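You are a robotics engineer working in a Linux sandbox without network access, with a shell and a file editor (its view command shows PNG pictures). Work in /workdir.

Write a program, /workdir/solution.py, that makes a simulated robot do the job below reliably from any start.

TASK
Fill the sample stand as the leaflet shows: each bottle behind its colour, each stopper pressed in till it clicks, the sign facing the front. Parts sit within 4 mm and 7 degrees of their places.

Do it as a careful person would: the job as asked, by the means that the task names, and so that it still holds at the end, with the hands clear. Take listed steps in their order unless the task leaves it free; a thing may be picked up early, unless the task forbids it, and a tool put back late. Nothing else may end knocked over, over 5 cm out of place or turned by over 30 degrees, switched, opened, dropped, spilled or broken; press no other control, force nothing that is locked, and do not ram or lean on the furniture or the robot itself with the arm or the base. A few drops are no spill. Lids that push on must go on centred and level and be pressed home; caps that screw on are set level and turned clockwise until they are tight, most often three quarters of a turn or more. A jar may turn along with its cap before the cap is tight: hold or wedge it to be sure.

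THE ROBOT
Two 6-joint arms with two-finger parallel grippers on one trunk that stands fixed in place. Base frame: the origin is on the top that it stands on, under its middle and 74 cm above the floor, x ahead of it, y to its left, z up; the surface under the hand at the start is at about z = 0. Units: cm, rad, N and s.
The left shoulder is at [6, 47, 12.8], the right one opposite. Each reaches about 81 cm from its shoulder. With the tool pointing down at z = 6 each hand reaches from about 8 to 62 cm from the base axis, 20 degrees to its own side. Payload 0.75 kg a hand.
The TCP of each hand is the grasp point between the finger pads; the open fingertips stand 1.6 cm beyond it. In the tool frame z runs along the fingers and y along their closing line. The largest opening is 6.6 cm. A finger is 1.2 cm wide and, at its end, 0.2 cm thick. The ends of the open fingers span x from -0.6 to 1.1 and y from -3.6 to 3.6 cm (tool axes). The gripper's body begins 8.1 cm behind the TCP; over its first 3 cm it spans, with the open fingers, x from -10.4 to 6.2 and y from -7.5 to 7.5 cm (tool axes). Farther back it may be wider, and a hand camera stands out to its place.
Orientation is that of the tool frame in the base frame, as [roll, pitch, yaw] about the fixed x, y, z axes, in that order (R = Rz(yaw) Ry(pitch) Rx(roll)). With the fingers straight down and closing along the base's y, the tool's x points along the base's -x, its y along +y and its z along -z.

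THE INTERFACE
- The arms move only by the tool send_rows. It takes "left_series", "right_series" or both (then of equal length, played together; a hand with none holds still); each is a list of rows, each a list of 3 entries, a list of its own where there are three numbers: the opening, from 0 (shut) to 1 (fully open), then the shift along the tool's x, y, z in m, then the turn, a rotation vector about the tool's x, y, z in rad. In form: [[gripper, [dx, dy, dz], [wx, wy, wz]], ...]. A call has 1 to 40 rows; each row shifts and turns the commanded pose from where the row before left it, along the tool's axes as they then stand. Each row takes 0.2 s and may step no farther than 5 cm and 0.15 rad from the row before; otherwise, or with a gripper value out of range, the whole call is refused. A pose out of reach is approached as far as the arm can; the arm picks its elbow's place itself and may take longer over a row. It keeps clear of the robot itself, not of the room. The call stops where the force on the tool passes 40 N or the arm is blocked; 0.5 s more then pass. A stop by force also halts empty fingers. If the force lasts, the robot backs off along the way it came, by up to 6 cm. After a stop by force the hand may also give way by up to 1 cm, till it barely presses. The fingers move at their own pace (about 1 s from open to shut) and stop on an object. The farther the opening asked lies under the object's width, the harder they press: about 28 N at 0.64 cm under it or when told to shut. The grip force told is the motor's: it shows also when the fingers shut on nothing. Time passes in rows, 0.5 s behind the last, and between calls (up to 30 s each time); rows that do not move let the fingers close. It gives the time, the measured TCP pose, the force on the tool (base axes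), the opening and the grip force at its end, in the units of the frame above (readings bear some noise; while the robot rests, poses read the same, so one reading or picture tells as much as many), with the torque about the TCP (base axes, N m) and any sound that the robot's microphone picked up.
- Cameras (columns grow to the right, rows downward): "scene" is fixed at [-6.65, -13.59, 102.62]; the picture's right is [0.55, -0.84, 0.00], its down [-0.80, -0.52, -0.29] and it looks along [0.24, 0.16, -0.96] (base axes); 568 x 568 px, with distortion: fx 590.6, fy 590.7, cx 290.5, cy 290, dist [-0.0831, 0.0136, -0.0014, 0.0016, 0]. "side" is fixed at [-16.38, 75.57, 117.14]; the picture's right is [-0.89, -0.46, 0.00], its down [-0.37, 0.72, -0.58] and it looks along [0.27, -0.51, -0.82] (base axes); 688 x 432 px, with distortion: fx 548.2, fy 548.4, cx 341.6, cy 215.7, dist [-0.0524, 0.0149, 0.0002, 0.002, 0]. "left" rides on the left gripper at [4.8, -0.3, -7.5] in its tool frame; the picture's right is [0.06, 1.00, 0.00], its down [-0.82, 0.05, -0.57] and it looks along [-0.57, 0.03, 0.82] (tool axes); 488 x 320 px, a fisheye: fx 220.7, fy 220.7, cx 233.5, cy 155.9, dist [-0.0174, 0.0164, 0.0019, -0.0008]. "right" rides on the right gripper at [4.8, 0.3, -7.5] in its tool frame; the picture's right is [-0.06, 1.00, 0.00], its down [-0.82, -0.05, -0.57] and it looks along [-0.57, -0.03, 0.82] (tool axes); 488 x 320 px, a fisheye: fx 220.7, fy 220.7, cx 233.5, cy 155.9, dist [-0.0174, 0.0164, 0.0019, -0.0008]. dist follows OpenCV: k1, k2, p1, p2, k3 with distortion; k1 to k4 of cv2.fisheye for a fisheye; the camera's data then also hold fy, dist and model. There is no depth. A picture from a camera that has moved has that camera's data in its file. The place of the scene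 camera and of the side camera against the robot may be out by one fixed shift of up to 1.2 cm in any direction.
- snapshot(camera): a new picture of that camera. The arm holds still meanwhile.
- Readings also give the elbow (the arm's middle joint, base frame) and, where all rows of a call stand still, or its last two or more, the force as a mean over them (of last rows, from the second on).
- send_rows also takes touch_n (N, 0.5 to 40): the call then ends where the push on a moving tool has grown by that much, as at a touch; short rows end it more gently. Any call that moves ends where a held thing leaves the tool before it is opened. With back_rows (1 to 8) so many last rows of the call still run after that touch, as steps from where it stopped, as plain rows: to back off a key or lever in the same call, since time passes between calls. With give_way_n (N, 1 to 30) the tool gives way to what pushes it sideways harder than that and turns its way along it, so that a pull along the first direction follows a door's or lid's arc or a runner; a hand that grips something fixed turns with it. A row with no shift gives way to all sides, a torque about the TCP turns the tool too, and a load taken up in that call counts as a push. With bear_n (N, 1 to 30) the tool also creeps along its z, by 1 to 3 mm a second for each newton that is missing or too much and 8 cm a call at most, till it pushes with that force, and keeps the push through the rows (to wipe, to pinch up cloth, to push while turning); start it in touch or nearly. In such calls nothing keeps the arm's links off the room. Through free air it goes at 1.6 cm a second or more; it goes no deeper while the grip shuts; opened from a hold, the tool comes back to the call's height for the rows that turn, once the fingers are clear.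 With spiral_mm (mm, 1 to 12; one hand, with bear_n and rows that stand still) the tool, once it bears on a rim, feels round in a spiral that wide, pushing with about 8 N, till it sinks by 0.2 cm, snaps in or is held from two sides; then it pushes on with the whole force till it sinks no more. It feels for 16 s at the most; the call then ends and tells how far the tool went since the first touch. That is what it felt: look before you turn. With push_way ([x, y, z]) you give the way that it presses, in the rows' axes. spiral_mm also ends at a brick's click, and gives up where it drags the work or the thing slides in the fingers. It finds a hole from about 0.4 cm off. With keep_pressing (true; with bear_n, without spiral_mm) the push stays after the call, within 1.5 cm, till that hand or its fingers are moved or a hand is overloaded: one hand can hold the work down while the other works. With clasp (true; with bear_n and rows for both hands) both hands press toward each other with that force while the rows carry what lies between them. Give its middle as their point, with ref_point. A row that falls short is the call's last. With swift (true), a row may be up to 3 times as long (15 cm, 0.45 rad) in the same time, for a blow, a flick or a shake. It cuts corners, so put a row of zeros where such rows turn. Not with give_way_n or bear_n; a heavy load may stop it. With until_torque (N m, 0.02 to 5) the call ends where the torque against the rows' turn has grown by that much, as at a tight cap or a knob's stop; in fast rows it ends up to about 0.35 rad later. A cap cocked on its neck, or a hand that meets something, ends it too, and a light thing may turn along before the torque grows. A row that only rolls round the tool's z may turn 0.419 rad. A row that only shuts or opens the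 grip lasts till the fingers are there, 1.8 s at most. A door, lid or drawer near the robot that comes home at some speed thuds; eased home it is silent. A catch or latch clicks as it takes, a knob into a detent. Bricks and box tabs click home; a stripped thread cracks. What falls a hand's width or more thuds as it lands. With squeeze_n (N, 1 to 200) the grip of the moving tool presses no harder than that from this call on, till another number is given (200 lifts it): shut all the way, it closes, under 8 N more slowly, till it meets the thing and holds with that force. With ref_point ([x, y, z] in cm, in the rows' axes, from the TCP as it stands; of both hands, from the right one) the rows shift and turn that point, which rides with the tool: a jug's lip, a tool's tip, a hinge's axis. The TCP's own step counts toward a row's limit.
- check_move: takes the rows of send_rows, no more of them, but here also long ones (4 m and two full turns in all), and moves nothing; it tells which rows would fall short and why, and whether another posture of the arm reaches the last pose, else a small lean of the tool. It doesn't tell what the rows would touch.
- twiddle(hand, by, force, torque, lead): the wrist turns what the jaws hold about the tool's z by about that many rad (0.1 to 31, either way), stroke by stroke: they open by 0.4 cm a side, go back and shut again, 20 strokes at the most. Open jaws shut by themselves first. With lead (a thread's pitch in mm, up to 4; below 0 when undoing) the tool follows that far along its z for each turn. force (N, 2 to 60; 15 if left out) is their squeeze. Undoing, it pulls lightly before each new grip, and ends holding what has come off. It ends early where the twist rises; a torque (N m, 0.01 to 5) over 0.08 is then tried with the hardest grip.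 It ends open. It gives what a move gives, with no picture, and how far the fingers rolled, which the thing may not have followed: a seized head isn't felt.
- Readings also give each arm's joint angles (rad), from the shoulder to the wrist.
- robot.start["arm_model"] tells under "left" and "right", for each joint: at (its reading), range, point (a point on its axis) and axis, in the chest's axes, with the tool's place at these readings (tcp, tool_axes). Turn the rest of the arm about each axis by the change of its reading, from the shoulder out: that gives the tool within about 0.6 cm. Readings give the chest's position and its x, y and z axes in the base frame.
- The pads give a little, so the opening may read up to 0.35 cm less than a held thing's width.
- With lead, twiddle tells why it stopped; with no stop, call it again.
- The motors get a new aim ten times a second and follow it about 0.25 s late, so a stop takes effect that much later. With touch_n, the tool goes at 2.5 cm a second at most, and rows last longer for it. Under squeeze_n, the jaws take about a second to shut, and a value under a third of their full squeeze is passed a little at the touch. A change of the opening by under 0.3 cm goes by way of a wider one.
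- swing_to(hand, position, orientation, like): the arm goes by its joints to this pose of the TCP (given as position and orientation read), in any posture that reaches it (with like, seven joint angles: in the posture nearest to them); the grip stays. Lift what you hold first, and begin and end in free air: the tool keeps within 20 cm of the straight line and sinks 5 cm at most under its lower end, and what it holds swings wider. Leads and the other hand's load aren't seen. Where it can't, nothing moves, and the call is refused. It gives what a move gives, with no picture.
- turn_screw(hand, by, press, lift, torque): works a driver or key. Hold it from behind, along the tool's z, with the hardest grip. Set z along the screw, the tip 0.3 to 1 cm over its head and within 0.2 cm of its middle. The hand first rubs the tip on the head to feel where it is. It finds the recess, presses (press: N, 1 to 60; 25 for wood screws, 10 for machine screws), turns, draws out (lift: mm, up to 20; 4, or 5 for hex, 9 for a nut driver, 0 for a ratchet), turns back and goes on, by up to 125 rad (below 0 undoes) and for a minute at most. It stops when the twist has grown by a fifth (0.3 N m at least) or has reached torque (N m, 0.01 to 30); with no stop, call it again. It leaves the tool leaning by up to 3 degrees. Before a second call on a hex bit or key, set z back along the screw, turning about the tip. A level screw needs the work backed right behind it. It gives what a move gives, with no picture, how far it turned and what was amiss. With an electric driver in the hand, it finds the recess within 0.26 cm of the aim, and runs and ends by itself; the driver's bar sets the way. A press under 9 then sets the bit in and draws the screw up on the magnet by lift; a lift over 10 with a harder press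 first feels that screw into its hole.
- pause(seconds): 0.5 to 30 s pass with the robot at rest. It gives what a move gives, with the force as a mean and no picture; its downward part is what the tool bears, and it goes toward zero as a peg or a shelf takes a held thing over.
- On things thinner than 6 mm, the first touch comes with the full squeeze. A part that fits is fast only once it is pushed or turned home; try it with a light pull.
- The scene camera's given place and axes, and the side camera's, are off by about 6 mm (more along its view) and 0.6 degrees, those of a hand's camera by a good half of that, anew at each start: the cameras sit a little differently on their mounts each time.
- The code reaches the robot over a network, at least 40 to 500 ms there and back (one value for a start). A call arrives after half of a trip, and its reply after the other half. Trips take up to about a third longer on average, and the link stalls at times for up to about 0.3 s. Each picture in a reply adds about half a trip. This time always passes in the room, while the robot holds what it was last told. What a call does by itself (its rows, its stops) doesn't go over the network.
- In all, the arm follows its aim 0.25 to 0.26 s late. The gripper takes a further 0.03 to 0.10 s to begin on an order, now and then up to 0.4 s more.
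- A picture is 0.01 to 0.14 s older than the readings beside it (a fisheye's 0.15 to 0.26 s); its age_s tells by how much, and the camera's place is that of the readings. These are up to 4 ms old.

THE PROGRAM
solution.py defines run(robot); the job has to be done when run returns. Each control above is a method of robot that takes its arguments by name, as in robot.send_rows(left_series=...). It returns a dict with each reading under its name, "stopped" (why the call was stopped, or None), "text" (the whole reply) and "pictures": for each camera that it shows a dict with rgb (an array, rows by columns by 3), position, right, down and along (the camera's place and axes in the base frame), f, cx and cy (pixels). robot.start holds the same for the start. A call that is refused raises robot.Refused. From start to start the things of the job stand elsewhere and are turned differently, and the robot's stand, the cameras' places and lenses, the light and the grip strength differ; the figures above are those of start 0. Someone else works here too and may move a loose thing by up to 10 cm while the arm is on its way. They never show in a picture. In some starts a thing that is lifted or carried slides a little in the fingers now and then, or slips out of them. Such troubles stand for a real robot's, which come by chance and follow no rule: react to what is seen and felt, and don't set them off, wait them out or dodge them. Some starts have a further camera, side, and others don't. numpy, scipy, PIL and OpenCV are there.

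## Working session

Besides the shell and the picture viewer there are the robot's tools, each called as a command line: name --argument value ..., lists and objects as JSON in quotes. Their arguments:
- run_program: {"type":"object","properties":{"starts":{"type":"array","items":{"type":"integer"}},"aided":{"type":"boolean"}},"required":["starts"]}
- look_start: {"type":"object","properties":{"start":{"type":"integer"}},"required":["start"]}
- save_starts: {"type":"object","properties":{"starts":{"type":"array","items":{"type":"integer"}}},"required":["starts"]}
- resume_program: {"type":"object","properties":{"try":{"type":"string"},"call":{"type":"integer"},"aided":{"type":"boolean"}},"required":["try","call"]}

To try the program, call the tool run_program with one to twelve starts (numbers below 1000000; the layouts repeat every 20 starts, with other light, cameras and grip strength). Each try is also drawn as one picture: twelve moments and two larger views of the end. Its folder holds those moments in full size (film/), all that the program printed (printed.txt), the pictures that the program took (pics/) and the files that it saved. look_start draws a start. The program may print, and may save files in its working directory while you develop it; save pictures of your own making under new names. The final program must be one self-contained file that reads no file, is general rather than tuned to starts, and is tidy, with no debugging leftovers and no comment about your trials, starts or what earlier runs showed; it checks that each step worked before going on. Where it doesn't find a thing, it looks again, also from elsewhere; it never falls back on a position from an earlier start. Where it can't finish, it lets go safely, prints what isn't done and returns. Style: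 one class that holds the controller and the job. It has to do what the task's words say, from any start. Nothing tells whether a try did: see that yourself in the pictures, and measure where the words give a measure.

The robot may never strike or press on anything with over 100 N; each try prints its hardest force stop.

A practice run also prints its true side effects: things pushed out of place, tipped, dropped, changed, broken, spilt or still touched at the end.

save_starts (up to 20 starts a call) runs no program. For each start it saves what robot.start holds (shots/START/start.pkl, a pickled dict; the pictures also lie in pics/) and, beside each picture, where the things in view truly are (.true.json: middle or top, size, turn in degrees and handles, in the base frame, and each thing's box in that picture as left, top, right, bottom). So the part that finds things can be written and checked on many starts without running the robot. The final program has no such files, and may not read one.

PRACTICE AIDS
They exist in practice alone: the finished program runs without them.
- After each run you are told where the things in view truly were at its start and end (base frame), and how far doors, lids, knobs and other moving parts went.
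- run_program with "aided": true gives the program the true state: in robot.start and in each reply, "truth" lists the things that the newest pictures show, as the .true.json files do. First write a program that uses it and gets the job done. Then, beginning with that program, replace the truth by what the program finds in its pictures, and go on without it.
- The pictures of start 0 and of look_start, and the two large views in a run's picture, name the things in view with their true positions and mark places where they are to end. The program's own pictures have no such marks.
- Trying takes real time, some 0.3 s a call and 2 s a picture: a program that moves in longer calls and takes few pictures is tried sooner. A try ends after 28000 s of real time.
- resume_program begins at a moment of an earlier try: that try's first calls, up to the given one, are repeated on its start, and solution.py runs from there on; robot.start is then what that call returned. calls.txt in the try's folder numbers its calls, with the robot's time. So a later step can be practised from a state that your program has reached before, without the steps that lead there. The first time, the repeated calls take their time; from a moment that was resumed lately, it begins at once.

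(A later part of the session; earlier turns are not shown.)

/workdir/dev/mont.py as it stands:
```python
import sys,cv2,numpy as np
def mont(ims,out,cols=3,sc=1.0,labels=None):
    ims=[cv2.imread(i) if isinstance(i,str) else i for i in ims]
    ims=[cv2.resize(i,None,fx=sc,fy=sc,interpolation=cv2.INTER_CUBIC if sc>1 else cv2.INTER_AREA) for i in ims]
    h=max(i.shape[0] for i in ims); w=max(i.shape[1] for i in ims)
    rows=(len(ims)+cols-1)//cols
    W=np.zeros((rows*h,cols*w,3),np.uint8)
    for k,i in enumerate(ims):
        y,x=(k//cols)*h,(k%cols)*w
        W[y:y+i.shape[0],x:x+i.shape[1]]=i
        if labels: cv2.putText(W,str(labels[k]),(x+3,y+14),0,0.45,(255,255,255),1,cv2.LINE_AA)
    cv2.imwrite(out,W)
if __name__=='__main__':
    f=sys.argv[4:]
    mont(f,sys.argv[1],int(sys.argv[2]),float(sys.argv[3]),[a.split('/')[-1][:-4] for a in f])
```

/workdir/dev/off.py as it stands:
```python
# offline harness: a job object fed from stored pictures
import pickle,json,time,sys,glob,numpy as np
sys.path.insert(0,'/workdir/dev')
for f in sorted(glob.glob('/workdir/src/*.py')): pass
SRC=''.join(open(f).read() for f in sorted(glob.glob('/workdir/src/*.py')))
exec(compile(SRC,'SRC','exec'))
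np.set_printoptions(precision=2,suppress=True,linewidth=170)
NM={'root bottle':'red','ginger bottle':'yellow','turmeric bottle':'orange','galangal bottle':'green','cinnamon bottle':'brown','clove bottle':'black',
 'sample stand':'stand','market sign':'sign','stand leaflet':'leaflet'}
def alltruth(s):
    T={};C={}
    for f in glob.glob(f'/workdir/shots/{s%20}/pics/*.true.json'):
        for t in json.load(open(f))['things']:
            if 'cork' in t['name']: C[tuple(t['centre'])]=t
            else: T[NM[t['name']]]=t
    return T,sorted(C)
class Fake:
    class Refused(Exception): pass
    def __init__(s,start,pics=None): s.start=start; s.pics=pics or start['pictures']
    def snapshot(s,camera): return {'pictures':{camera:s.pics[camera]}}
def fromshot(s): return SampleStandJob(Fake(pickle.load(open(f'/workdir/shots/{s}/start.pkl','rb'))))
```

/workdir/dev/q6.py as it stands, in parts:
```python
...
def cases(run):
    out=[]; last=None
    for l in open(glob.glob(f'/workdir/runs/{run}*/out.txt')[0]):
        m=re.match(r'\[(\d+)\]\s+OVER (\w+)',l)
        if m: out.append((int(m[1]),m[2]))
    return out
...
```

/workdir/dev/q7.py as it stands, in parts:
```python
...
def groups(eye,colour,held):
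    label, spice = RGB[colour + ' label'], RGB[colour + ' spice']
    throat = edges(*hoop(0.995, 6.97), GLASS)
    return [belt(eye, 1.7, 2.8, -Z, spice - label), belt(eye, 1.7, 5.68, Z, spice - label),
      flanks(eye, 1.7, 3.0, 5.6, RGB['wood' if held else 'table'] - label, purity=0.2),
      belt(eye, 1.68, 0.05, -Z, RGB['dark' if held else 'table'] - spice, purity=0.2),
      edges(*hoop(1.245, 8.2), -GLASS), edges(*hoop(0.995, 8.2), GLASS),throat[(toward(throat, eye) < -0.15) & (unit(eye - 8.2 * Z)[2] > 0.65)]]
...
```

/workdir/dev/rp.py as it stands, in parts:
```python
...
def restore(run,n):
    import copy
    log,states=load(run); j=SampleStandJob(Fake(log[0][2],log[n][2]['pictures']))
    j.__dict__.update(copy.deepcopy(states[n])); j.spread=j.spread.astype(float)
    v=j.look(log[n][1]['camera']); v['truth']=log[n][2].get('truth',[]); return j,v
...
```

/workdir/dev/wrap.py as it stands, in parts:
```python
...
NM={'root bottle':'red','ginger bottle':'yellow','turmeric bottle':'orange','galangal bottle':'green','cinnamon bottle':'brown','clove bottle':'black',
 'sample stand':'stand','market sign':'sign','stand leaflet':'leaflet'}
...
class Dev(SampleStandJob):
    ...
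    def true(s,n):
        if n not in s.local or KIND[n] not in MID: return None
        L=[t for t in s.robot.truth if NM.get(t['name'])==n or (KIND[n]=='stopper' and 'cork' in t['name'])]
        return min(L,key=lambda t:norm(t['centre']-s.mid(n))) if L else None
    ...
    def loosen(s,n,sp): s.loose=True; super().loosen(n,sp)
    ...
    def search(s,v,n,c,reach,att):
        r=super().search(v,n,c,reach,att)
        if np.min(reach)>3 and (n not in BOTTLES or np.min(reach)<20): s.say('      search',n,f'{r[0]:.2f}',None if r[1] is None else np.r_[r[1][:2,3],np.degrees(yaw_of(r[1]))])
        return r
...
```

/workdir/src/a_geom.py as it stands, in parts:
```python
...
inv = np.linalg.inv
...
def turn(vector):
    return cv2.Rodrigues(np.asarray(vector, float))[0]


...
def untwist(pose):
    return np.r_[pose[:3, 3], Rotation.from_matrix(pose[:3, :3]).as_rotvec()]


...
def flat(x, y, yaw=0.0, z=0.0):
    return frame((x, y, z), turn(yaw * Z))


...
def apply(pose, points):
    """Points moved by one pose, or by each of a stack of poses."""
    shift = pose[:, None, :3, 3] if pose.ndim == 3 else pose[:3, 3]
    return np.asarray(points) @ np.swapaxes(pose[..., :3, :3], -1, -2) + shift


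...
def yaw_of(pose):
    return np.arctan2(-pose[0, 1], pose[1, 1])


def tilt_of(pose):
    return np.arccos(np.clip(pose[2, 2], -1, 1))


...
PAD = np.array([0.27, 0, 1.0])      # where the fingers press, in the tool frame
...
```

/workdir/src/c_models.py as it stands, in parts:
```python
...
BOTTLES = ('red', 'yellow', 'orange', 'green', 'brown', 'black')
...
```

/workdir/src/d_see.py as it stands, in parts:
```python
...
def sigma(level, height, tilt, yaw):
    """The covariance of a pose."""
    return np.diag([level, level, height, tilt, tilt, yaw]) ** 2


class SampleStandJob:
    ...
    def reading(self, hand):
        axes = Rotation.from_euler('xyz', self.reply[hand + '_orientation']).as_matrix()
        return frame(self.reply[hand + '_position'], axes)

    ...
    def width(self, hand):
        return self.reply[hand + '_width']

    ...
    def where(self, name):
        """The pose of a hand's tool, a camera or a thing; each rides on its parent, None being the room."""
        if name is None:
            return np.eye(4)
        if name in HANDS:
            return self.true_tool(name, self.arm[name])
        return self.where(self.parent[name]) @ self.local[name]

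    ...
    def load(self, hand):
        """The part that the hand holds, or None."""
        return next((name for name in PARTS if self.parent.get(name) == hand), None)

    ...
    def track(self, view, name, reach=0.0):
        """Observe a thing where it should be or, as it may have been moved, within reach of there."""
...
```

```bash
cd /workdir && python - <<'E'
import re,glob,numpy as np
for f in sorted(glob.glob('runs/012_start*/out.txt')):
    L=open(f).read().split('\n'); R={}
    for i,l in enumerate(L):
        m=re.search(r'OVER (\w+).* est miss \[(.*)\] rel err \[(.*)\]',l)
        if m:
            low=next(x for x in L[i:] if 'lowered' in x).split()[3]
            R.setdefault('b' if m[1] not in('stopper','sign') else m[1],[]).append(f"({m[3]}|{low})")
    print(f)
    for k in R: print('  ',k,' '.join(R[k][:9]))
E
echo; awk -F'[][]' '$2>=188 && $2<=204 || $2>=268 && $2<=288' runs/012_start20/out.txt | cut -c1-170; grep -A1 -B1 "out of reach\|short by" runs/012_start20/out.txt | cut -c1-330
```

```text
runs/012_start20/out.txt
   b (0.04 -0.03 0.01|-0.05) (0.03 -0.04 -0.01|0.06) (-0.03 -0.05 0.0|-0.00) (-0.1 -0.07 0.02|2.24) (0.01 -0.09 -0.01|0.03) (-0.07 -0.16 0.05|0.02) (-0.19 -0.17 0.01|-0.04)
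   stopper (0.02 0.02 -0.12|-0.10) (-0.11 0.07 -0.07|0.04) (-0.09 -0.02 -0.07|-0.08)
runs/012_start21/out.txt
   b (0.04 -0.0 0.03|-0.06) (0.05 0.04 0.0|-0.00) (0.0 -0.02 0.01|0.03) (0.01 -0.04 0.03|2.28) (-0.1 -0.08 0.08|2.29)
runs/012_start22/out.txt
   b (-0.07 0.13 0.13|0.06) (0.0 0.13 0.03|0.01) (-0.05 0.04 -0.01|0.00) (-0.13 0.0 -0.02|0.10) (-0.06 -0.01 0.0|0.02) (-0.09 -0.02 -0.05|2.18) (-0.07 -0.04 -0.07|2.26)
   stopper (0.0 0.01 -0.14|-0.14) (0.02 -0.02 -0.1|-0.08) (0.08 0.03 -0.1|-0.10) (0.09 -0.03 -0.12|-0.04) (0.09 0.04 -0.11|-0.07) (0.05 0.05 -0.1|-0.11)
   sign (0.23 0.32 -0.22|1.74) (0.15 0.29 -0.16|1.68) (0.23 0.33 -0.19|1.70) (0.14 0.34 -0.19|1.69) (0.12 0.25 -0.19|1.74) (0.07 0.21 -0.08|1.74) (0.02 0.13 -0.15|1.78) (0.04 0.08 -0.09|1.80) (-0.0 0.09 -0.12|1.80)
runs/012_start25/out.txt
   b (-0.03 0.05 -0.01|-0.04) (-0.0 0.07 0.05|0.53) (-0.09 0.01 0.07|0.08) (-0.09 0.03 0.01|0.05) (-0.12 0.05 0.06|0.03) (-0.14 -0.01 -0.03|-0.03)
   stopper (-0.03 -0.03 -0.13|0.12) (0.05 -0.02 -0.1|-0.00) (-0.0 0.04 -0.06|-0.05) (0.02 0.06 -0.11|0.03) (0.04 0.1 -0.09|0.04) (0.13 -0.01 -0.1|-0.08)
   sign (-0.05 0.13 -0.13|-0.19)
runs/012_start27/out.txt
   b (0.1 -0.04 -0.1|-0.13) (0.04 0.06 0.04|0.05) (0.04 -0.0 0.01|0.05) (-0.06 -0.0 0.08|0.04) (-0.03 -0.01 0.04|0.02) (-0.11 -0.08 0.1|0.06)
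   stopper (0.07 0.08 -0.16|-0.17) (-0.02 0.05 -0.09|-0.16) (0.09 0.05 -0.13|-0.09)

[188]   settled in 3 [0.06 -0.04 0.06] bias [-0.0 -0.21 0.49 -0.01 -0.02 -0.0]
[189]     l stand ok 108/0.86 d=0.01   err [-1.65 -0.33 -0.0] tilt 0.1/0 dyaw 0.1
[189]     l red ok 45/0.71 d=0.01   err [-1.6 -0.38 0.01] tilt 0.1/0
[189]     l stopper 1 ok 21/0.91 d=0.02   err [-1.59 -0.4 -0.12] tilt 0.2/1
[189]   OVER stopper 1 est miss [0.02 0.03 2.18] rel err [0.02 0.02 -0.12]
     [190] heard: snap | stopped in row 8 (left hand): touch
[190]   lowered left -0.10 F [-0.5 0.3 0.4]
[190] RELEASE left stopper 1 red t=480.3
[193]     l stand ok 150/0.93 d=0.02   err [-1.64 -0.35 -0.0] tilt 0.1/0 dyaw 0.1
[193]     l stopper 1 ok 33/0.82 d=0.04   err [-1.67 -0.4 0.0] tilt 0.1/0
[193] FETCH stopper 2 t=484.5
[196]       search tray 0.81 [16.46 -27.61 87.81]
[196]     r stopper 2 ok 40/1.00 40/1.00 d=0.10   err [-1.46 -0.33 -0.01] tilt 0.0/0
[196] GRASP right stopper 2 [13.41 -32.75 3.72 -0.26 0.6] t=499.7
[199]   settled in 2 [-0.01 0.07 -0.09] bias [0.25 0.25 0.3 0.01 -0.02 0.01]
[200]     r stopper 2 ok 34/0.85 34/0.85 d=0.05   err [-1.41 -0.34 -0.02] tilt 0.1/0
     [202] right hand out of reach, approached as far as the arm can: row 1 (row 1: the arm would meet the robot's body; short by 0.4 cm and 0.0 rad)
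[202] TROUBLE the right arm was stopped: out of reach
[202] RECOVER t=513.2
[270]     r stand ok 127/0.95 d=0.01   err [-1.67 -0.31 0.0] tilt 0.1/0 dyaw 0.3
[270]     r stopper 3 ok 38/0.95 d=0.01   err [-1.72 -0.29 -0.01] tilt 0.1/0
[270] FETCH stopper 4 t=656.1
[272]       search tray 0.78 [16.67 -26.99 87.65]
[272]     r stopper 4 ok 30/0.75 30/0.75 d=0.04   err [-1.41 -0.4 -0.0] tilt 0.1/0
[272] GRASP right stopper 4 [13.81 -27.34 3.78 1.31 0.2] t=661.8
[275]   settled in 2 [-0.04 0.04 -0.17] bias [0.29 0.16 0.4 0.0 -0.02 0.0]
[276]     r stopper 4 ok 33/0.82 33/0.82 d=0.06   err [-1.47 -0.39 -0.0] tilt 0.1/0
[277]   lowered right 0.07 F [-0.2 1.4 1.9]
[279] DELIVER right stopper 4 t=677.6
[281]     r stand ok 129/0.96 d=0.01   err [-1.67 -0.32 0.0] tilt 0.1/0 dyaw 0.3
[281]     r green ok 71/0.70 d=0.04   err [-1.69 -0.32 -0.0] tilt 0.0/0
[281]     r stopper 4 FAIL 12/0.55 d=0.00   err [-1.68 -0.36 -0.29] tilt 0.2/1
[281] TROUBLE stopper 4 cannot be made out in the hand
[281] RECOVER t=682.0
[283] DELIVER right stopper 4 t=687.0
[285]     r stand ok 130/0.94 d=0.00   err [-1.65 -0.33 0.0] tilt 0.1/0 dyaw 0.2
[285]     r green ok 66/0.68 d=0.01   err [-1.68 -0.33 -0.0] tilt 0.0/0
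[285]     r stopper 4 FAIL 9/0.38 d=0.00   err [-1.69 -0.33 -0.28] tilt 0.6/1
[285] TROUBLE stopper 4 cannot be made out in the hand
[285] RECOVER t=689.4
[287] DELIVER right stopper 4 t=694.6
[200]     r stopper 2 ok 34/0.85 34/0.85 d=0.05   err [-1.41 -0.34 -0.02] tilt 0.1/0
     [202] right hand out of reach, approached as far as the arm can: row 1 (row 1: the arm would meet the robot's body; short by 0.4 cm and 0.0 rad)
[202] TROUBLE the right arm was stopped: out of reach
[202] RECOVER t=513.2
--
[211]     r stopper 2 ok 34/0.85 34/0.85 d=0.01   err [-1.4 -0.35 -0.02] tilt 0.1/0
     [212] right hand out of reach, approached as far as the arm can: row 7 (row 7: the arm would meet the robot's body; short by 0.3 cm and 0.0 rad)
[212] TROUBLE the right arm was stopped: out of reach
[212] RECOVER t=534.3
--
[221]     r stopper 2 ok 33/0.82 34/0.85 d=0.01   err [-1.4 -0.37 -0.03] tilt 0.1/0
     [222] right hand out of reach, approached as far as the arm can: row 7 (row 7: the arm would meet the robot's body; short by 0.3 cm and 0.0 rad)
[222] TROUBLE the right arm was stopped: out of reach
[222] RECOVER t=554.9
--
[230]     r stopper 2 ok 33/0.82 33/0.82 d=0.00   err [-1.41 -0.37 -0.03] tilt 0.1/0
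     [231] right hand out of reach, approached as far as the arm can: row 7 (row 7: the arm would meet the robot's body; short by 0.4 cm and 0.0 rad)
[231] TROUBLE the right arm was stopped: out of reach
[231] RECOVER t=573.3
```

```bash
cd /workdir && awk -F'[][]' '$2>=116 && $2<=156' runs/012_start21/out.txt | cut -c1-150; echo; awk -F'[][]' '$2>=280 && $2<=300' runs/012_start27/out.txt | cut -c1-150
```

```text
[117]     l stand ok 183/0.96 d=0.14   err [-1.0 -0.56 0.0] tilt 0.1/0 dyaw -0.4
[117]     l green ok 77/0.75 d=0.08   err [-1.02 -0.52 -0.0] tilt 0.2/0
[117] FETCH brown t=281.9
[119]     l brown ok 97/0.82 96/0.81 d=0.00   err [-0.93 -0.66 -0.0] tilt 0.0/0
[119]     l black ok 101/0.88 101/0.88 d=0.01   err [-0.82 -0.69 0.0] tilt 0.1/0
[119] GRASP left brown [33.99 26.19 5.83 -0.52 0.35] t=286.8
[123]   settled in 3 [0.0 0.01 -0.09] bias [-0.6 -1.49 -0.06 -0.01 0.02 -0.03]
[124]     l brown ok 85/0.73 85/0.73 d=0.00   err [-0.93 -0.65 -0.0] tilt 0.0/0
[125]   lowered left 0.11 F [1.0 0.2 1.2]
[127] DELIVER left brown t=304.1
[129]     l stand ok 80/0.99 d=0.03   err [-0.98 -0.6 0.0] tilt 0.1/0 dyaw -0.5
[129]     l brown ok 34/0.77 d=0.11   err [-1.04 -0.47 -0.04] tilt 2.5/2
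[129] INSERT left brown [27.35 -7.25 7.34 -1.69 0.35] left t=308.5
[134]   settled in 4 [-0.56 -0.35 0.02] bias [-0.43 -1.5 -1.49 -0.01 0.03 -0.02]
[135]     l stand ok 71/0.95 d=0.02   err [-0.97 -0.61 0.0] tilt 0.1/0 dyaw -0.4
[135]     l brown ok 38/0.88 d=0.01   err [-1.06 -0.5 -0.02] tilt 0.2/1
[139]   settled in 4 [-0.72 -0.36 0.41] bias [-0.44 -1.5 -0.66 -0.01 0.02 -0.02]
[140]     l stand ok 71/0.96 d=0.00   err [-0.97 -0.62 0.0] tilt 0.1/0 dyaw -0.5
[140]     l brown ok 40/0.91 d=0.01   err [-1.08 -0.53 -0.01] tilt 0.2/1
[144]   settled in 4 [-0.76 -0.29 -0.27] bias [-0.42 -1.5 -0.89 -0.01 0.02 -0.02]
[145]     l stand ok 67/0.94 d=0.00   err [-0.97 -0.62 0.0] tilt 0.1/0 dyaw -0.5
[145]     l brown ok 36/0.88 d=0.00   err [-0.99 -0.49 0.02] tilt 0.2/1
[149]   settled in 4 [-0.66 -0.35 0.17] bias [-0.44 -1.5 -1.03 -0.01 0.03 -0.02]
[150]     l stand ok 70/0.95 d=0.00   err [-0.97 -0.62 0.0] tilt 0.1/0 dyaw -0.5
[150]     l brown ok 39/0.89 d=0.01   err [-1.0 -0.55 0.07] tilt 0.1/1
[154]   settled in 4 [-0.69 -0.38 0.03] bias [-0.4 -1.5 -1.06 -0.01 0.03 -0.02]
[155]     l stand ok 72/0.96 d=0.01   err [-0.97 -0.63 0.0] tilt 0.1/0 dyaw -0.5
[155]     l brown ok 39/0.89 d=0.00   err [-1.06 -0.57 0.01] tilt 0.2/1
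[155] TROUBLE the left hand does not come to rest on its mark
[155] RECOVER t=355.5

[280]       search tray 0.73 [28.84 -16.6 89.52]
[280]     r stopper 4 ok 36/0.90 36/0.90 d=0.01   err [1.1 0.04 0.0] tilt 0.0/0
[280] GRASP right stopper 4 [26.09 -17.08 3.76 0.52 0.5] t=608.5
[283]   settled in 2 [0.03 0.01 0.04] bias [0.21 0.33 0.69 0.01 -0.02 0.0]
[284]     r stopper 4 ok 36/0.90 36/0.90 d=0.10   err [1.16 0.12 -0.0] tilt 0.1/0
[285]   lowered right 0.01 F [-2.0 -0.1 5.0]
[287] DELIVER right stopper 4 t=621.4
[289]     r stand FAIL 98/0.60 d=0.00   err [1.4 -0.07 0.0] tilt 0.2/0 dyaw -0.3
[289]       search stand 0.18 [31.09 14.58 -84.87]
[289]     r stand FAIL 98/0.60 d=0.00   err [1.4 -0.07 0.0] tilt 0.2/0 dyaw -0.3
[289] FIND stand t=625.3
[292]       search stand 0.73 [28.69 13.98 -86.3]
[292]     s stand ok 278/0.95 275/0.95 d=0.01   err [1.39 -0.06 0.0] tilt 0.2/0 dyaw -0.3
[292]       search tray 0.76 [29.4 -17.43 91.31]
[292] TROUBLE the stand is not where it was
[292] RECOVER t=636.0
[293] DELIVER right stopper 4 t=637.6
[296]     r stand ok 114/0.81 d=0.00   err [1.4 -0.06 0.0] tilt 0.2/0 dyaw -0.3
[296]     r green ok 72/0.77 d=0.01   err [1.35 -0.01 0.01] tilt 0.2/0
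[296]     r stopper 4 ok 18/0.75 d=0.05   err [1.4 0.05 -0.05] tilt 0.7/1
[296] INSERT right stopper 4 [28.12 10.91 11.58 1.13 0.49] right t=648.7
[297]   settled in 1 [-0.05 0.01 0.15] bias [0.19 0.38 0.82 0.0 -0.01 -0.0]
[298]     r stand FAIL 82/0.55 d=0.00   err [1.4 -0.06 0.0] tilt 0.2/0 dyaw -0.3
[298]       search stand 0.22 [31.09 14.29 -86.29]
[298]     r stand FAIL 82/0.55 d=0.00   err [1.4 -0.06 0.0] tilt 0.2/0 dyaw -0.3
[298] FIND stand t=651.0
```

```bash
cd /workdir && cat > dev/q9.py <<'E'
exec(open('/workdir/dev/q6.py').read().split("if __name__=='__main__': study")[0])
A=[]
for run in sys.argv[1:]:
    E=[]
    for n,name in cases(run):
        if name not in BOTTLES or len(E)>6: continue
        row=[]
        for free in (0,1):
            j,v=restore(run,n)
            if free: j.loosen(name,sigma(0.5,0.5,0.05,0.01)); j.loosen('stand',sigma(0.5,0.5,0.02,0.02))
            a=j.track(v,'stand'); b=j.track(v,name); T={NM.get(t['name']):t for t in v['truth']}
            ts=flat(*T['stand']['centre'][:2],np.radians(T['stand']['yaw']))
            tr=apply(inv(ts),np.array(T[name]['centre'])); rel=inv(j.where('stand'))@j.where(name); es=apply(rel,4.1*Z)
            hand=j.parent[name]; R=turn(yaw_of(inv(j.where('stand'))@j.where(hand))*Z)
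            row+=[*((es-tr)@R),*(np.degrees(rel[:3,2]@R)[:2]),*(apply(j.local[name],4.8*Z)-PAD)[:2]]
        E.append(row+[np.degrees(tilt_of(-j.where(hand))),T[name]['tilt']])
    print(run); print(np.array(E)); A+=E
print(np.mean(A,0))
E
python dev/q9.py 012_start20 012_start21 012_start22 012_start25 012_start27; grep -h -A1 "spiral\|felt\|sank" runs/012_start2[12]/out.txt | cut -c1-340 | head -8
```

```text
012_start20
[[ 0.   -0.04 -0.01  0.   -0.09 -0.08  0.    0.   -0.02 -0.04 -0.18  0.29 -0.08 -0.    0.2   0.  ]
 [ 0.01 -0.05 -0.02 -0.3  -0.37 -0.21  0.    0.01 -0.07 -0.02 -0.31 -0.57 -0.21  0.01  0.42  1.  ]
 [-0.05 -0.04  0.   -0.04 -0.03  0.02 -0.   -0.04 -0.05  0.03 -0.01 -0.15  0.02  0.    0.34  1.  ]
 [-0.12 -0.04  0.02 -0.03  0.16  0.09  0.01 -0.11 -0.04  0.05  0.06  0.57  0.09  0.    0.19  1.  ]
 [-0.03 -0.09 -0.01  0.05  0.2   0.09  0.01 -0.02 -0.08  0.01  0.09  0.52  0.09  0.    0.33  1.  ]
 [-0.12 -0.11  0.05  0.18  0.11  0.14  0.   -0.12 -0.14  0.05 -0.02 -0.09  0.14  0.   11.14  1.  ]
 [-0.14 -0.18  0.1  -0.26 -0.27  0.13  0.01 -0.16 -0.19  0.15 -0.39 -0.18  0.14  0.   20.32  1.  ]]
012_start21
[[-0.06 -0.12  0.02 -0.16 -0.36  0.19 -0.   -0.07 -0.15 -0.07 -0.77 -0.27  0.19 -0.    0.24  0.  ]
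 [ 0.04 -0.05 -0.    0.29 -0.17  0.13 -0.    0.04 -0.07 -0.01  0.35 -0.34  0.13 -0.01  0.25  0.  ]
 [-0.01 -0.05  0.01 -0.06 -0.2   0.04 -0.01 -0.02 -0.04  0.02 -0.06 -0.44  0.04 -0.   11.35  0.  ]
 [ 0.01 -0.02  0.03  0.05  0.11 -0.09  0.    0.02 -0.    0.02  0.28  0.34 -0.09  0.   20.13  1.  ]
 [-0.11 -0.06  0.08 -0.19 -0.21 -0.08 -0.   -0.09 -0.06  0.09 -0.19 -0.18 -0.07 -0.   20.84  0.  ]]
012_start22
[[-0.09  0.12  0.1  -0.2   0.1   0.3   0.   -0.1   0.1   0.09 -0.18 -0.24  0.3   0.01  0.29  0.  ]
 [-0.05  0.12  0.01  0.26 -0.   -0.02  0.   -0.09  0.1   0.04  0.36 -0.02  0.02 -0.01  0.66  0.  ]
 [-0.07  0.03 -0.01  0.49 -0.08  0.13 -0.   -0.09  0.03 -0.    0.61  0.02  0.14 -0.01 10.86  0.  ]
 [-0.14 -0.03 -0.01  0.65 -0.66  0.14 -0.03 -0.12  0.02 -0.03  0.62 -1.29  0.13 -0.   11.96  2.  ]
 [-0.08 -0.    0.02  0.04 -0.12  0.18  0.    0.03 -0.04 -0.12  0.76 -0.61  0.14  0.   20.47  1.  ]
 [-0.07 -0.06 -0.02 -0.03 -0.12  0.2  -0.   -0.01 -0.07 -0.14  0.57 -0.04  0.16  0.   20.65  1.  ]
 [-0.04 -0.09 -0.03 -0.12 -0.05  0.19 -0.    0.06 -0.1  -0.18  0.61 -0.04  0.13  0.   21.1   1.  ]]
012_start25
[[-0.06 -0.02 -0.01 -0.03 -0.04  0.13 -0.   -0.1  -0.03 -0.06 -0.49 -0.08  0.13 -0.    0.45  0.  ]
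 [-0.02  0.06  0.05 -0.02 -0.11  0.08 -0.   -0.01  0.02  0.06  0.09 -0.43  0.09  0.    0.28  0.  ]
 [-0.08 -0.02  0.07 -0.44 -0.23  0.14 -0.   -0.09 -0.02  0.08 -0.48 -0.19  0.14 -0.    0.7   1.  ]
 [-0.1   0.01  0.01  0.06 -0.09 -0.09 -0.   -0.12  0.04  0.02 -0.04  0.18 -0.09 -0.    0.12  0.  ]
 [-0.12  0.03  0.05  0.03  0.08  0.3  -0.   -0.07  0.05 -0.06  0.51  0.23  0.27 -0.   12.08  0.  ]
 [-0.13 -0.02  0.01 -0.23  0.18  0.14 -0.01 -0.17 -0.04  0.06 -0.57  0.    0.16 -0.01 20.89  1.  ]]
012_start27
[[ 0.02 -0.13 -0.1  -0.17 -0.14 -0.03 -0.01  0.02 -0.14 -0.18 -0.65 -0.12 -0.03 -0.01  0.11  0.  ]
 [ 0.05  0.01  0.05  0.29 -0.28 -0.12 -0.01  0.06 -0.01  0.06  0.4  -0.61 -0.13 -0.    0.24  0.  ]
 [ 0.03 -0.04  0.02 -0.2  -0.3   0.11 -0.04  0.02 -0.04  0.01 -0.36 -1.82  0.11 -0.01  0.7   1.  ]
 [-0.06  0.    0.07 -0.38 -0.23  0.12 -0.01 -0.05  0.04  0.07 -0.35 -0.21  0.12  0.    0.66  1.  ]
 [-0.02  0.    0.04  0.02 -0.03 -0.03 -0.01 -0.02 -0.    0.03 -0.03 -0.03 -0.04 -0.01  0.37  0.  ]
 [-0.11 -0.02  0.09  0.1  -0.17  0.03 -0.01 -0.14 -0.04  0.08 -0.13 -0.52  0.03 -0.   11.72  0.  ]]
[-0.06 -0.03  0.02 -0.01 -0.11  0.07 -0.   -0.05 -0.03  0.    0.   -0.2   0.07 -0.    7.1   0.52]
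     [161] the left tool went since the first touch: [0.08, 0.09, -2.23] | stopped in row 8 (left hand): it sank and bears again, or is held from two sides
[161] RELEASE left black stand t=338.1
--
     [247] the right tool went since the first touch: [0.07, 0.11, -0.06] | heard: snap | stopped in row 7 (right hand): it sank and bears again, or is held from two sides
[247] RELEASE right stopper 4 green t=509.6
```

```bash
cd /workdir && awk -F'[][]' '$2>=286 && $2<=340' runs/012_start22/out.txt | cut -c1-160; echo;  awk '/FETCH sign/{f=1} f' runs/012_start25/out.txt | cut -c1-160
```

```text
[286]   settled in 2 [0.04 0.03 -0.21] bias [-0.02 0.24 -0.01 0.01 0.0 0.01]
[287]     r black ok 56/0.82 d=0.01   err [-2.12 0.01 -0.03] tilt 0.1/0
[287]     r stopper 6 ok 24/0.96 d=0.01   err [-2.07 0.06 -0.12] tilt 0.1/0
[287]   OVER stopper 6 est miss [0.04 0.05 1.9] rel err [0.05 0.05 -0.1]
     [288] heard: snap | stopped in row 7 (right hand): touch
[288]   lowered right -0.11 F [-0.4 0.1 0.5]
[288] RELEASE right stopper 6 black t=580.1
[291]     r stand ok 41/0.98 d=0.01   err [-2.16 0.14 0.01] tilt 0.1/0 dyaw -0.1
[291]     r stopper 6 ok 39/0.97 d=0.02   err [-2.12 0.02 -0.04] tilt 0.1/0
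[291] FETCH sign t=583.6
[293]     r sign ok 93/0.88 93/0.88 d=0.02   err [-2.0 -0.23 0.0] tilt 0.2/0 dyaw -0.2
[293] GRASP right sign [44.96 -36.78 13.63 -1.57 0.3] t=594.7
[296]   settled in 2 [-0.04 -0.0 0.07] bias [-0.04 0.08 0.53 0.02 -0.01 0.0]
[298]   lowered right -0.07 F [-0.5 -0.1 1.7]
[300] DELIVER right sign t=616.0
[300] HAND_OVER right t=616.0
[302] SEND_OBSERVER right [22.25 -10.9 27.1 -1.05 0.31] [20.0 -7.0 14.0 -1.05 3.14] t=628.6
[304]     l sign ok 115/0.92 d=0.46   err [-2.17 -0.12 -0.04] tilt 1.6/1 dyaw -0.4
[304] GRASP left sign [16.39 -1.88 27.78 -1.04 0.68] t=635.8
[308]   settled in 3 [-0.02 0.12 0.14] bias [-0.15 0.14 -0.26 0.01 0.0 0.0]
[309]     l sign ok 50/0.61 d=0.12   err [-2.13 -0.03 -0.11] tilt 1.6/1 dyaw -0.8
[310]   settled in 1 [0.03 -0.03 -0.09] bias [-0.12 0.16 -0.34 0.01 0.0 -0.0]
[311]     l sign ok 73/0.87 d=0.01   err [-2.14 -0.05 -0.11] tilt 1.5/1 dyaw -0.7
[312]   lowered left -0.08 F [2.2 -5.0 2.9]
[316] DELIVER left sign t=662.8
[317] SEND_OBSERVER left [21.01 5.24 15.28 -0.09 0.65] [27.2 4.69 2.06 -0.09 3.14] t=665.7
[319]     r stand ok 210/0.95 d=0.09   err [-2.07 0.02 0.01] tilt 0.1/0 dyaw -0.1
[319]     r sign ok 80/0.91 d=0.32   err [-1.83 0.17 0.03] tilt 0.7/0 dyaw -1.0
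[319] INSERT left sign [21.01 5.24 15.28 -0.09 0.65] right t=672.2
[324]   settled in 4 [0.01 0.09 0.17] bias [0.13 0.23 0.45 -0.0 -0.02 0.0]
[325]     r stand ok 195/0.92 d=0.01   err [-2.06 -0.0 0.01] tilt 0.1/0 dyaw -0.0
[325]     r sign ok 50/0.93 d=0.18   err [-1.89 0.23 -0.2] tilt 0.3/0 dyaw 0.1
[329]   settled in 4 [-0.03 -0.2 0.06] bias [0.22 0.22 0.63 0.0 -0.02 0.0]
[330]     r stand ok 199/0.93 d=0.01   err [-2.04 -0.01 0.01] tilt 0.1/0 dyaw -0.0
[330]     r sign ok 48/0.92 d=0.09   err [-1.79 0.28 -0.21] tilt 0.1/0 dyaw -0.2
[330]   OVER sign est miss [0.03 -0.08 2.98] rel err [0.23 0.32 -0.22]
     [331] stopped in row 6 (left hand): touch
     [332] stopped in row 4 (left hand): touch
[332]   lowered left 1.74 F [-0.5 1.8 0.1]
[334]     r stand ok 203/0.92 d=0.02   err [-2.03 -0.03 0.01] tilt 0.1/0 dyaw 0.0
[334]     r sign ok 49/0.91 d=0.01   err [-1.87 0.3 -0.18] tilt 1.8/1 dyaw -0.2
[336]   settled in 2 [-0.07 0.01 -0.17] bias [0.01 -0.12 0.14 -0.01 0.0 -0.0]
[337]     r stand ok 197/0.92 d=0.00   err [-2.04 -0.03 0.01] tilt 0.1/0 dyaw 0.0
[337]     r sign ok 41/0.79 d=0.04   err [-1.86 0.25 -0.15] tilt 0.5/1 dyaw -0.3
[337]   OVER sign est miss [-0.08 0.01 2.74] rel err [0.15 0.29 -0.16]
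     [338] stopped in row 6 (left hand): touch
     [339] stopped in row 4 (left hand): touch
[339]   lowered left 1.68 F [0.3 1.3 -0.1]

[326] FETCH sign t=733.5
[330]     r sign ok 72/0.79 71/0.78 d=0.01   err [0.47 -2.18 0.0] tilt 0.0/0 dyaw -0.2
[330] GRASP right sign [47.45 -30.74 13.63 -1.57 0.3] t=756.8
[333]   settled in 2 [-0.04 -0.09 0.2] bias [-0.1 0.16 0.16 0.02 -0.0 0.0]
[336]   lowered right -0.11 F [1.0 0.9 2.4]
[338] DELIVER right sign t=781.5
[338] HAND_OVER right t=781.5
[340] SEND_OBSERVER right [23.35 -12.8 27.06 -1.05 0.31] [20.0 -7.0 14.0 -1.05 3.14] t=795.4
[342]     l sign ok 102/0.84 d=0.18   err [0.47 -2.18 -0.05] tilt 0.3/0 dyaw 0.5
[342] GRASP left sign [17.81 -3.79 28.24 -1.04 0.65] t=803.3
[345]   settled in 2 [0.0 -0.01 -0.09] bias [0.18 -0.01 -0.42 0.01 0.0 0.0]
[346]     l sign ok 67/0.86 d=0.09   err [0.6 -2.19 -0.01] tilt 0.7/0 dyaw 0.4
[348]   lowered left -0.23 F [0.0 -5.5 1.6]
[352] DELIVER left sign t=830.1
[353] SEND_OBSERVER left [25.08 8.49 15.11 -0.07 0.64] [29.47 8.16 2.05 -0.07 3.14] t=833.1
[355]     r stand ok 206/0.93 d=0.05   err [0.64 -2.19 0.01] tilt 0.1/0 dyaw 0.1
[355]     r sign ok 81/0.99 d=0.29   err [0.61 -2.09 0.01] tilt 2.9/3 dyaw 0.4
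[355] INSERT left sign [25.08 8.49 15.11 -0.07 0.64] right t=840.3
[358]   settled in 2 [0.01 -0.04 -0.08] bias [0.26 0.0 0.36 -0.01 -0.02 0.0]
[359]     r stand ok 195/0.92 d=0.01   err [0.62 -2.21 0.01] tilt 0.1/0 dyaw 0.1
[359]     r sign ok 46/0.81 d=0.20   err [0.58 -2.07 -0.12] tilt 0.3/0 dyaw 0.1
[359]   OVER sign est miss [-0.03 0.0 2.68] rel err [-0.05 0.13 -0.13]
[360]   lowered left -0.19 F [-1.3 -0.8 2.5]
[360] RELEASE left sign stand t=850.8
[363]     r stand ok 190/0.93 d=0.02   err [0.6 -2.2 0.01] tilt 0.1/0 dyaw 0.1
```

```bash
cd /workdir && python dev/rp.py 012_start22 3 110 330:stand,sign 012_start27/289:stand 012_start20/281:green,c4 012_start20/189:red,c1 && python - <<'E'
import cv2
print(cv2.imread('/workdir/v/a.png').shape)
E
```

```text
330 stand True
330 sign True
289 stand False
281 green True
281 stopper 4 False
189 red True
189 stopper 1 True
(1320, 1320, 3)
```

View /workdir/v/a.png

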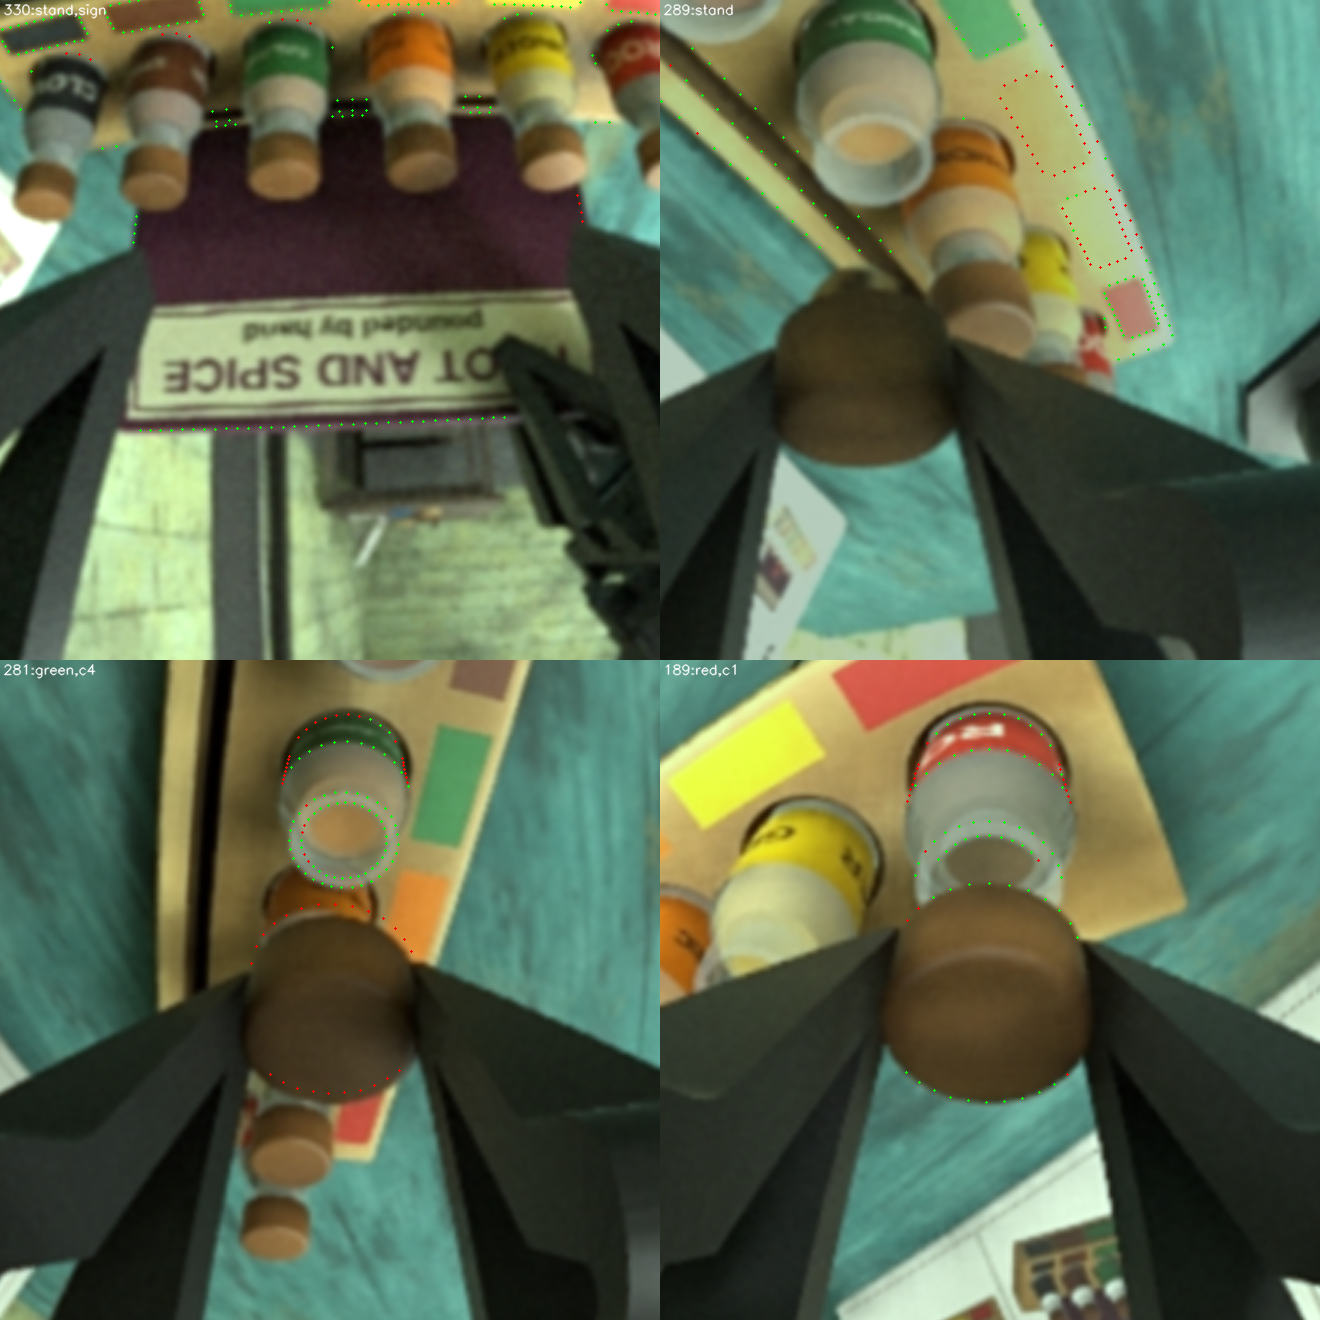

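```bash
cd /workdir && python - <<'E'
import re,json,glob,numpy as np
L=open('runs/012_start22/out.txt').read().split('\n'); o=[]
for i,l in enumerate(L):
    m=re.search(r'\[(\d+)\].*OVER sign.* est miss \[(.*)\] rel err \[(.*)\]',l)
    if m:
        a,b=[np.array(x.split(),float) for x in m.groups()[1:]]; low=next(x for x in L[i:] if 'lowered' in x).split()[3]
        o.append(f"{m[1]}:{np.round((a-b)[:2],2)}{low}")
print(*o)
for t in json.load(open('shots/2/pics/000_scene.true.json'))['things'] if glob.glob('shots/2/pics/000_scene.true.json') else []:
    if 'sign' in t['name'] or 'stand' in t['name']: print(t)
E
awk -F'[][]' '$2>=440 && $2<=462' runs/012_start22/out.txt | grep -v stand | cut -c1-130
```

```text
330:[-0.2 -0.4]1.74 337:[-0.23 -0.28]1.68 344:[-0.2  -0.33]1.70 351:[-0.11 -0.33]1.69 373:[-0.13 -0.19]1.74 384:[-0.03 -0.18]1.74 393:[-0.03 -0.08]1.78 402:[-0.02 -0.08]1.80 415:[-0.02 -0.1 ]1.80 424:[-0.03 -0.11]1.77 433:[-0.05  0.  ]1.78 442:[-0.05 -0.11]1.76 459:[-0.05 -0.1 ]1.82 467:[-0.07 -0.01]1.80 474:[-0.16 -0.02]1.84 484:[-0.06 -0.01]1.80 501:[0.04 0.  ]1.81 507:[-0.04 -0.14]1.78 514:[-0.06 -0.01]1.82 521:[-0.06  0.  ]1.80 539:[-0.04  0.01]1.80 548:[-0.05 -0.13]1.75 565:[-0.14 -0.11]1.81 574:[-0.06 -0.12]1.77 590:[-0.05  0.04]1.78 596:[ 0.06 -0.08]1.77 611:[-0.06 -0.11]1.75 618:[-0.05 -0.11]1.74 639:[0.06 0.  ]1.76 651:[-0.05 -0.1 ]1.77 659:[-0.06  0.  ]1.75 667:[-0.02  0.01]1.75 683:[-0.04 -0.01]1.83 690:[-0.05 -0.02]1.77 696:[-0.05 -0.05]1.74 703:[ 0.04 -0.03]1.80 723:[-0.06 -0.12]1.78 730:[-0.04 -0.03]1.80 737:[ 0.03 -0.09]1.79 743:[-0.06  0.07]1.78
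{'name': 'sample stand', 'centre': [28.9, 1.0, 2.0], 'size': [33.0, 10.4, 4.0], 'yaw': -5.0, 'tilt': 0, 'foot_top_z': [0.0, 4.0], 'box': [267, 244, 374, 397]}
{'name': 'market sign', 'centre': [47.0, -32.0, 7.7], 'size': [20.0, 0.8, 14.5], 'yaw': -90.0, 'tilt': 0, 'foot_top_z': [0.4, 14.9], 'box': [340, 124, 418, 199]}
{'name': 'stand leaflet', 'centre': [64.3, -2.9, 13.3], 'size': [42.0, 19.3, 26.5], 'yaw': -86.0, 'tilt': 0, 'foot_top_z': [0.0, 26.5], 'box': [115, 58, 324, 280]}
[441]   settled in 4 [-0.0 -0.09 0.07] bias [0.11 -0.25 0.51 -0.01 0.0 -0.0]
[442]     r sign ok 53/1.00 d=0.03   err [-1.88 0.08 -0.09] tilt 0.2/3 dyaw -1.0
[442]   OVER sign est miss [-0.01 -0.05 3.01] rel err [0.04 0.06 -0.1]
     [443] stopped in row 6 (left hand): touch
     [444] stopped in row 3 (left hand): touch
[444]   lowered left 1.76 F [0.9 -0.4 1.5]
[446]     r sign ok 56/0.97 d=0.06   err [-1.85 0.08 -0.11] tilt 1.6/2 dyaw -1.2
[446] TROUBLE sign does not go in
[446] RECOVER t=881.8
[448] DELIVER left sign t=885.8
[450] SEND_OBSERVER left [21.29 5.4 14.93 -0.08 0.68] [27.41 4.63 2.05 -0.09 3.14] t=893.5
[452]     r sign ok 85/0.97 d=0.10   err [-1.94 0.01 -0.02] tilt 1.6/3 dyaw -1.2
[452] INSERT left sign [21.29 5.4 14.93 -0.08 0.68] right t=900.0
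[456]   settled in 3 [0.04 0.06 -0.04] bias [-0.1 -0.02 0.33 -0.01 0.0 0.01]
[457]     r sign ok 56/0.98 d=0.05   err [-1.88 0.12 -0.11] tilt 0.2/3 dyaw -1.3
[458]   settled in 1 [0.03 0.01 0.01] bias [-0.1 0.01 0.34 -0.01 0.0 0.01]
[459]     r sign ok 56/0.97 d=0.02   err [-1.84 0.15 -0.05] tilt 0.1/3 dyaw -1.1
[459]   OVER sign est miss [0.02 0.02 2.94] rel err [0.07 0.12 -0.06]
     [460] stopped in row 6 (left hand): touch
     [461] stopped in row 4 (left hand): touch
[461]   lowered left 1.82 F [0.0 2.2 -1.1]
```

```bash
cd /workdir && cat > /tmp/t.py <<'E'
exec(open('/workdir/dev/rp.py').read().split("if __name__")[0])
log,st=load('012_start22')
for n in [k for k in sorted(st) if k>=311][:40:2]:
    j,v=restore('012_start22',n)
    if j.parent['sign']!='left': continue
    T={NM.get(t['name']):t for t in v['truth']}; R=j.where('stand')[:3,:3]
    e=untwist(j.where('left')@inv(j.reading('left')))[3:]@R; L=j.local['sign']
    rel=inv(j.where('stand'))@j.where('sign')
    print(n,'arm',np.degrees(e),'inhand y %.2f'%apply(L,12.3*Z)[1],np.degrees(L[1,[0,2]]),'est',np.degrees(untwist(rel)[3:]),'true',T['sign']['tilt'],T['sign']['yaw'],T['sign']['foot_top_z'],'w',j.width('left'))
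E
python /tmp/t.py; python dev/rp.py 012_start22 3 0 442:stand,sign
```

```text
325 arm [ 1.36 -2.97 -2.37] inhand y 0.00 [ 0.07 -0.06] est [-0.2   0.17  0.09] true 0 -5.0 [5.2, 19.8] w 0.74
334 arm [ 1.8  -2.89 -2.23] inhand y -0.02 [ 0.1  -0.32] est [ 1.61  0.34 -0.09] true 1 -5.0 [5.9, 20.7] w 0.74
341 arm [ 1.79 -2.88 -2.31] inhand y -0.03 [ 0.01 -0.48] est [1.51 0.36 0.18] true 1 -4.0 [6.3, 20.9] w 0.74
348 arm [ 1.83 -2.88 -2.35] inhand y -0.05 [-0.11 -0.7 ] est [0.9  0.03 0.59] true 1 -4.0 [6.3, 21.0] w 0.74
355 arm [ 1.82 -2.86 -2.4 ] inhand y -0.07 [-0.18 -0.92] est [1.09 0.33 0.24] true 1 -4.0 [6.2, 20.9] w 0.74
365 arm [ 1.55 -2.84 -2.58] inhand y -0.07 [-0.11 -1.01] est [-0.04  0.04  0.08] true 1 -4.0 [4.9, 19.5] w 0.74
373 arm [ 1.88 -2.82 -2.6 ] inhand y -0.10 [-0.15 -1.53] est [0.1  0.04 0.05] true 2 -4.0 [5.0, 19.7] w 0.74
382 arm [ 1.76 -2.84 -2.65] inhand y -0.12 [-0.21 -1.7 ] est [ 0.   -0.22 -0.17] true 2 -4.0 [4.9, 19.6] w 0.74
388 arm [ 1.8  -2.83 -2.54] inhand y -0.13 [-0.26 -1.97] est [ 1.73  0.23 -0.09] true 1 -4.0 [6.1, 20.8] w 0.74
397 arm [ 1.75 -2.84 -2.56] inhand y -0.15 [-0.33 -2.14] est [ 1.68  0.11 -0.07] true 1 -4.0 [6.0, 20.8] w 0.74
406 arm [ 1.72 -2.84 -2.6 ] inhand y -0.17 [-0.4  -2.31] est [ 1.8  -0.04  0.25] true 1 -4.0 [5.8, 20.6] w 0.74
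415 arm [ 1.54 -2.81 -2.68] inhand y -0.18 [-0.41 -2.29] est [-0.12 -0.15  0.09] true 3 -4.0 [4.9, 19.5] w 0.74
424 arm [ 1.64 -2.82 -2.7 ] inhand y -0.20 [-0.5  -2.56] est [-0.09 -0.13 -0.01] true 3 -4.0 [5.0, 19.8] w 0.74
433 arm [ 1.66 -2.83 -2.71] inhand y -0.21 [-0.54 -2.8 ] est [ 0.03  0.03 -0.13] true 3 -4.0 [5.0, 19.8] w 0.74
442 arm [ 1.61 -2.86 -2.71] inhand y -0.22 [-0.59 -2.92] est [-0.1   0.02  0.1 ] true 3 -4.0 [5.0, 19.8] w 0.74
452 arm [ 1.62 -2.9  -1.91] inhand y -0.23 [-0.66 -3.09] est [ 1.12  0.87 -0.2 ] true 3 -4.0 [12.6, 27.7] w 0.74
459 arm [ 1.6  -2.86 -2.66] inhand y -0.23 [-0.54 -3.07] est [0.01 0.03 0.07] true 3 -4.0 [4.9, 19.6] w 0.74
467 arm [ 1.62 -2.86 -2.69] inhand y -0.24 [-0.6  -3.23] est [-0.12  0.07  0.18] true 4 -4.0 [4.9, 19.7] w 0.74
474 arm [ 1.59 -2.87 -2.7 ] inhand y -0.25 [-0.67 -3.26] est [-0.07  0.01 -0.07] true 4 -4.0 [4.9, 19.7] w 0.74
442 stand True
442 sign True
```

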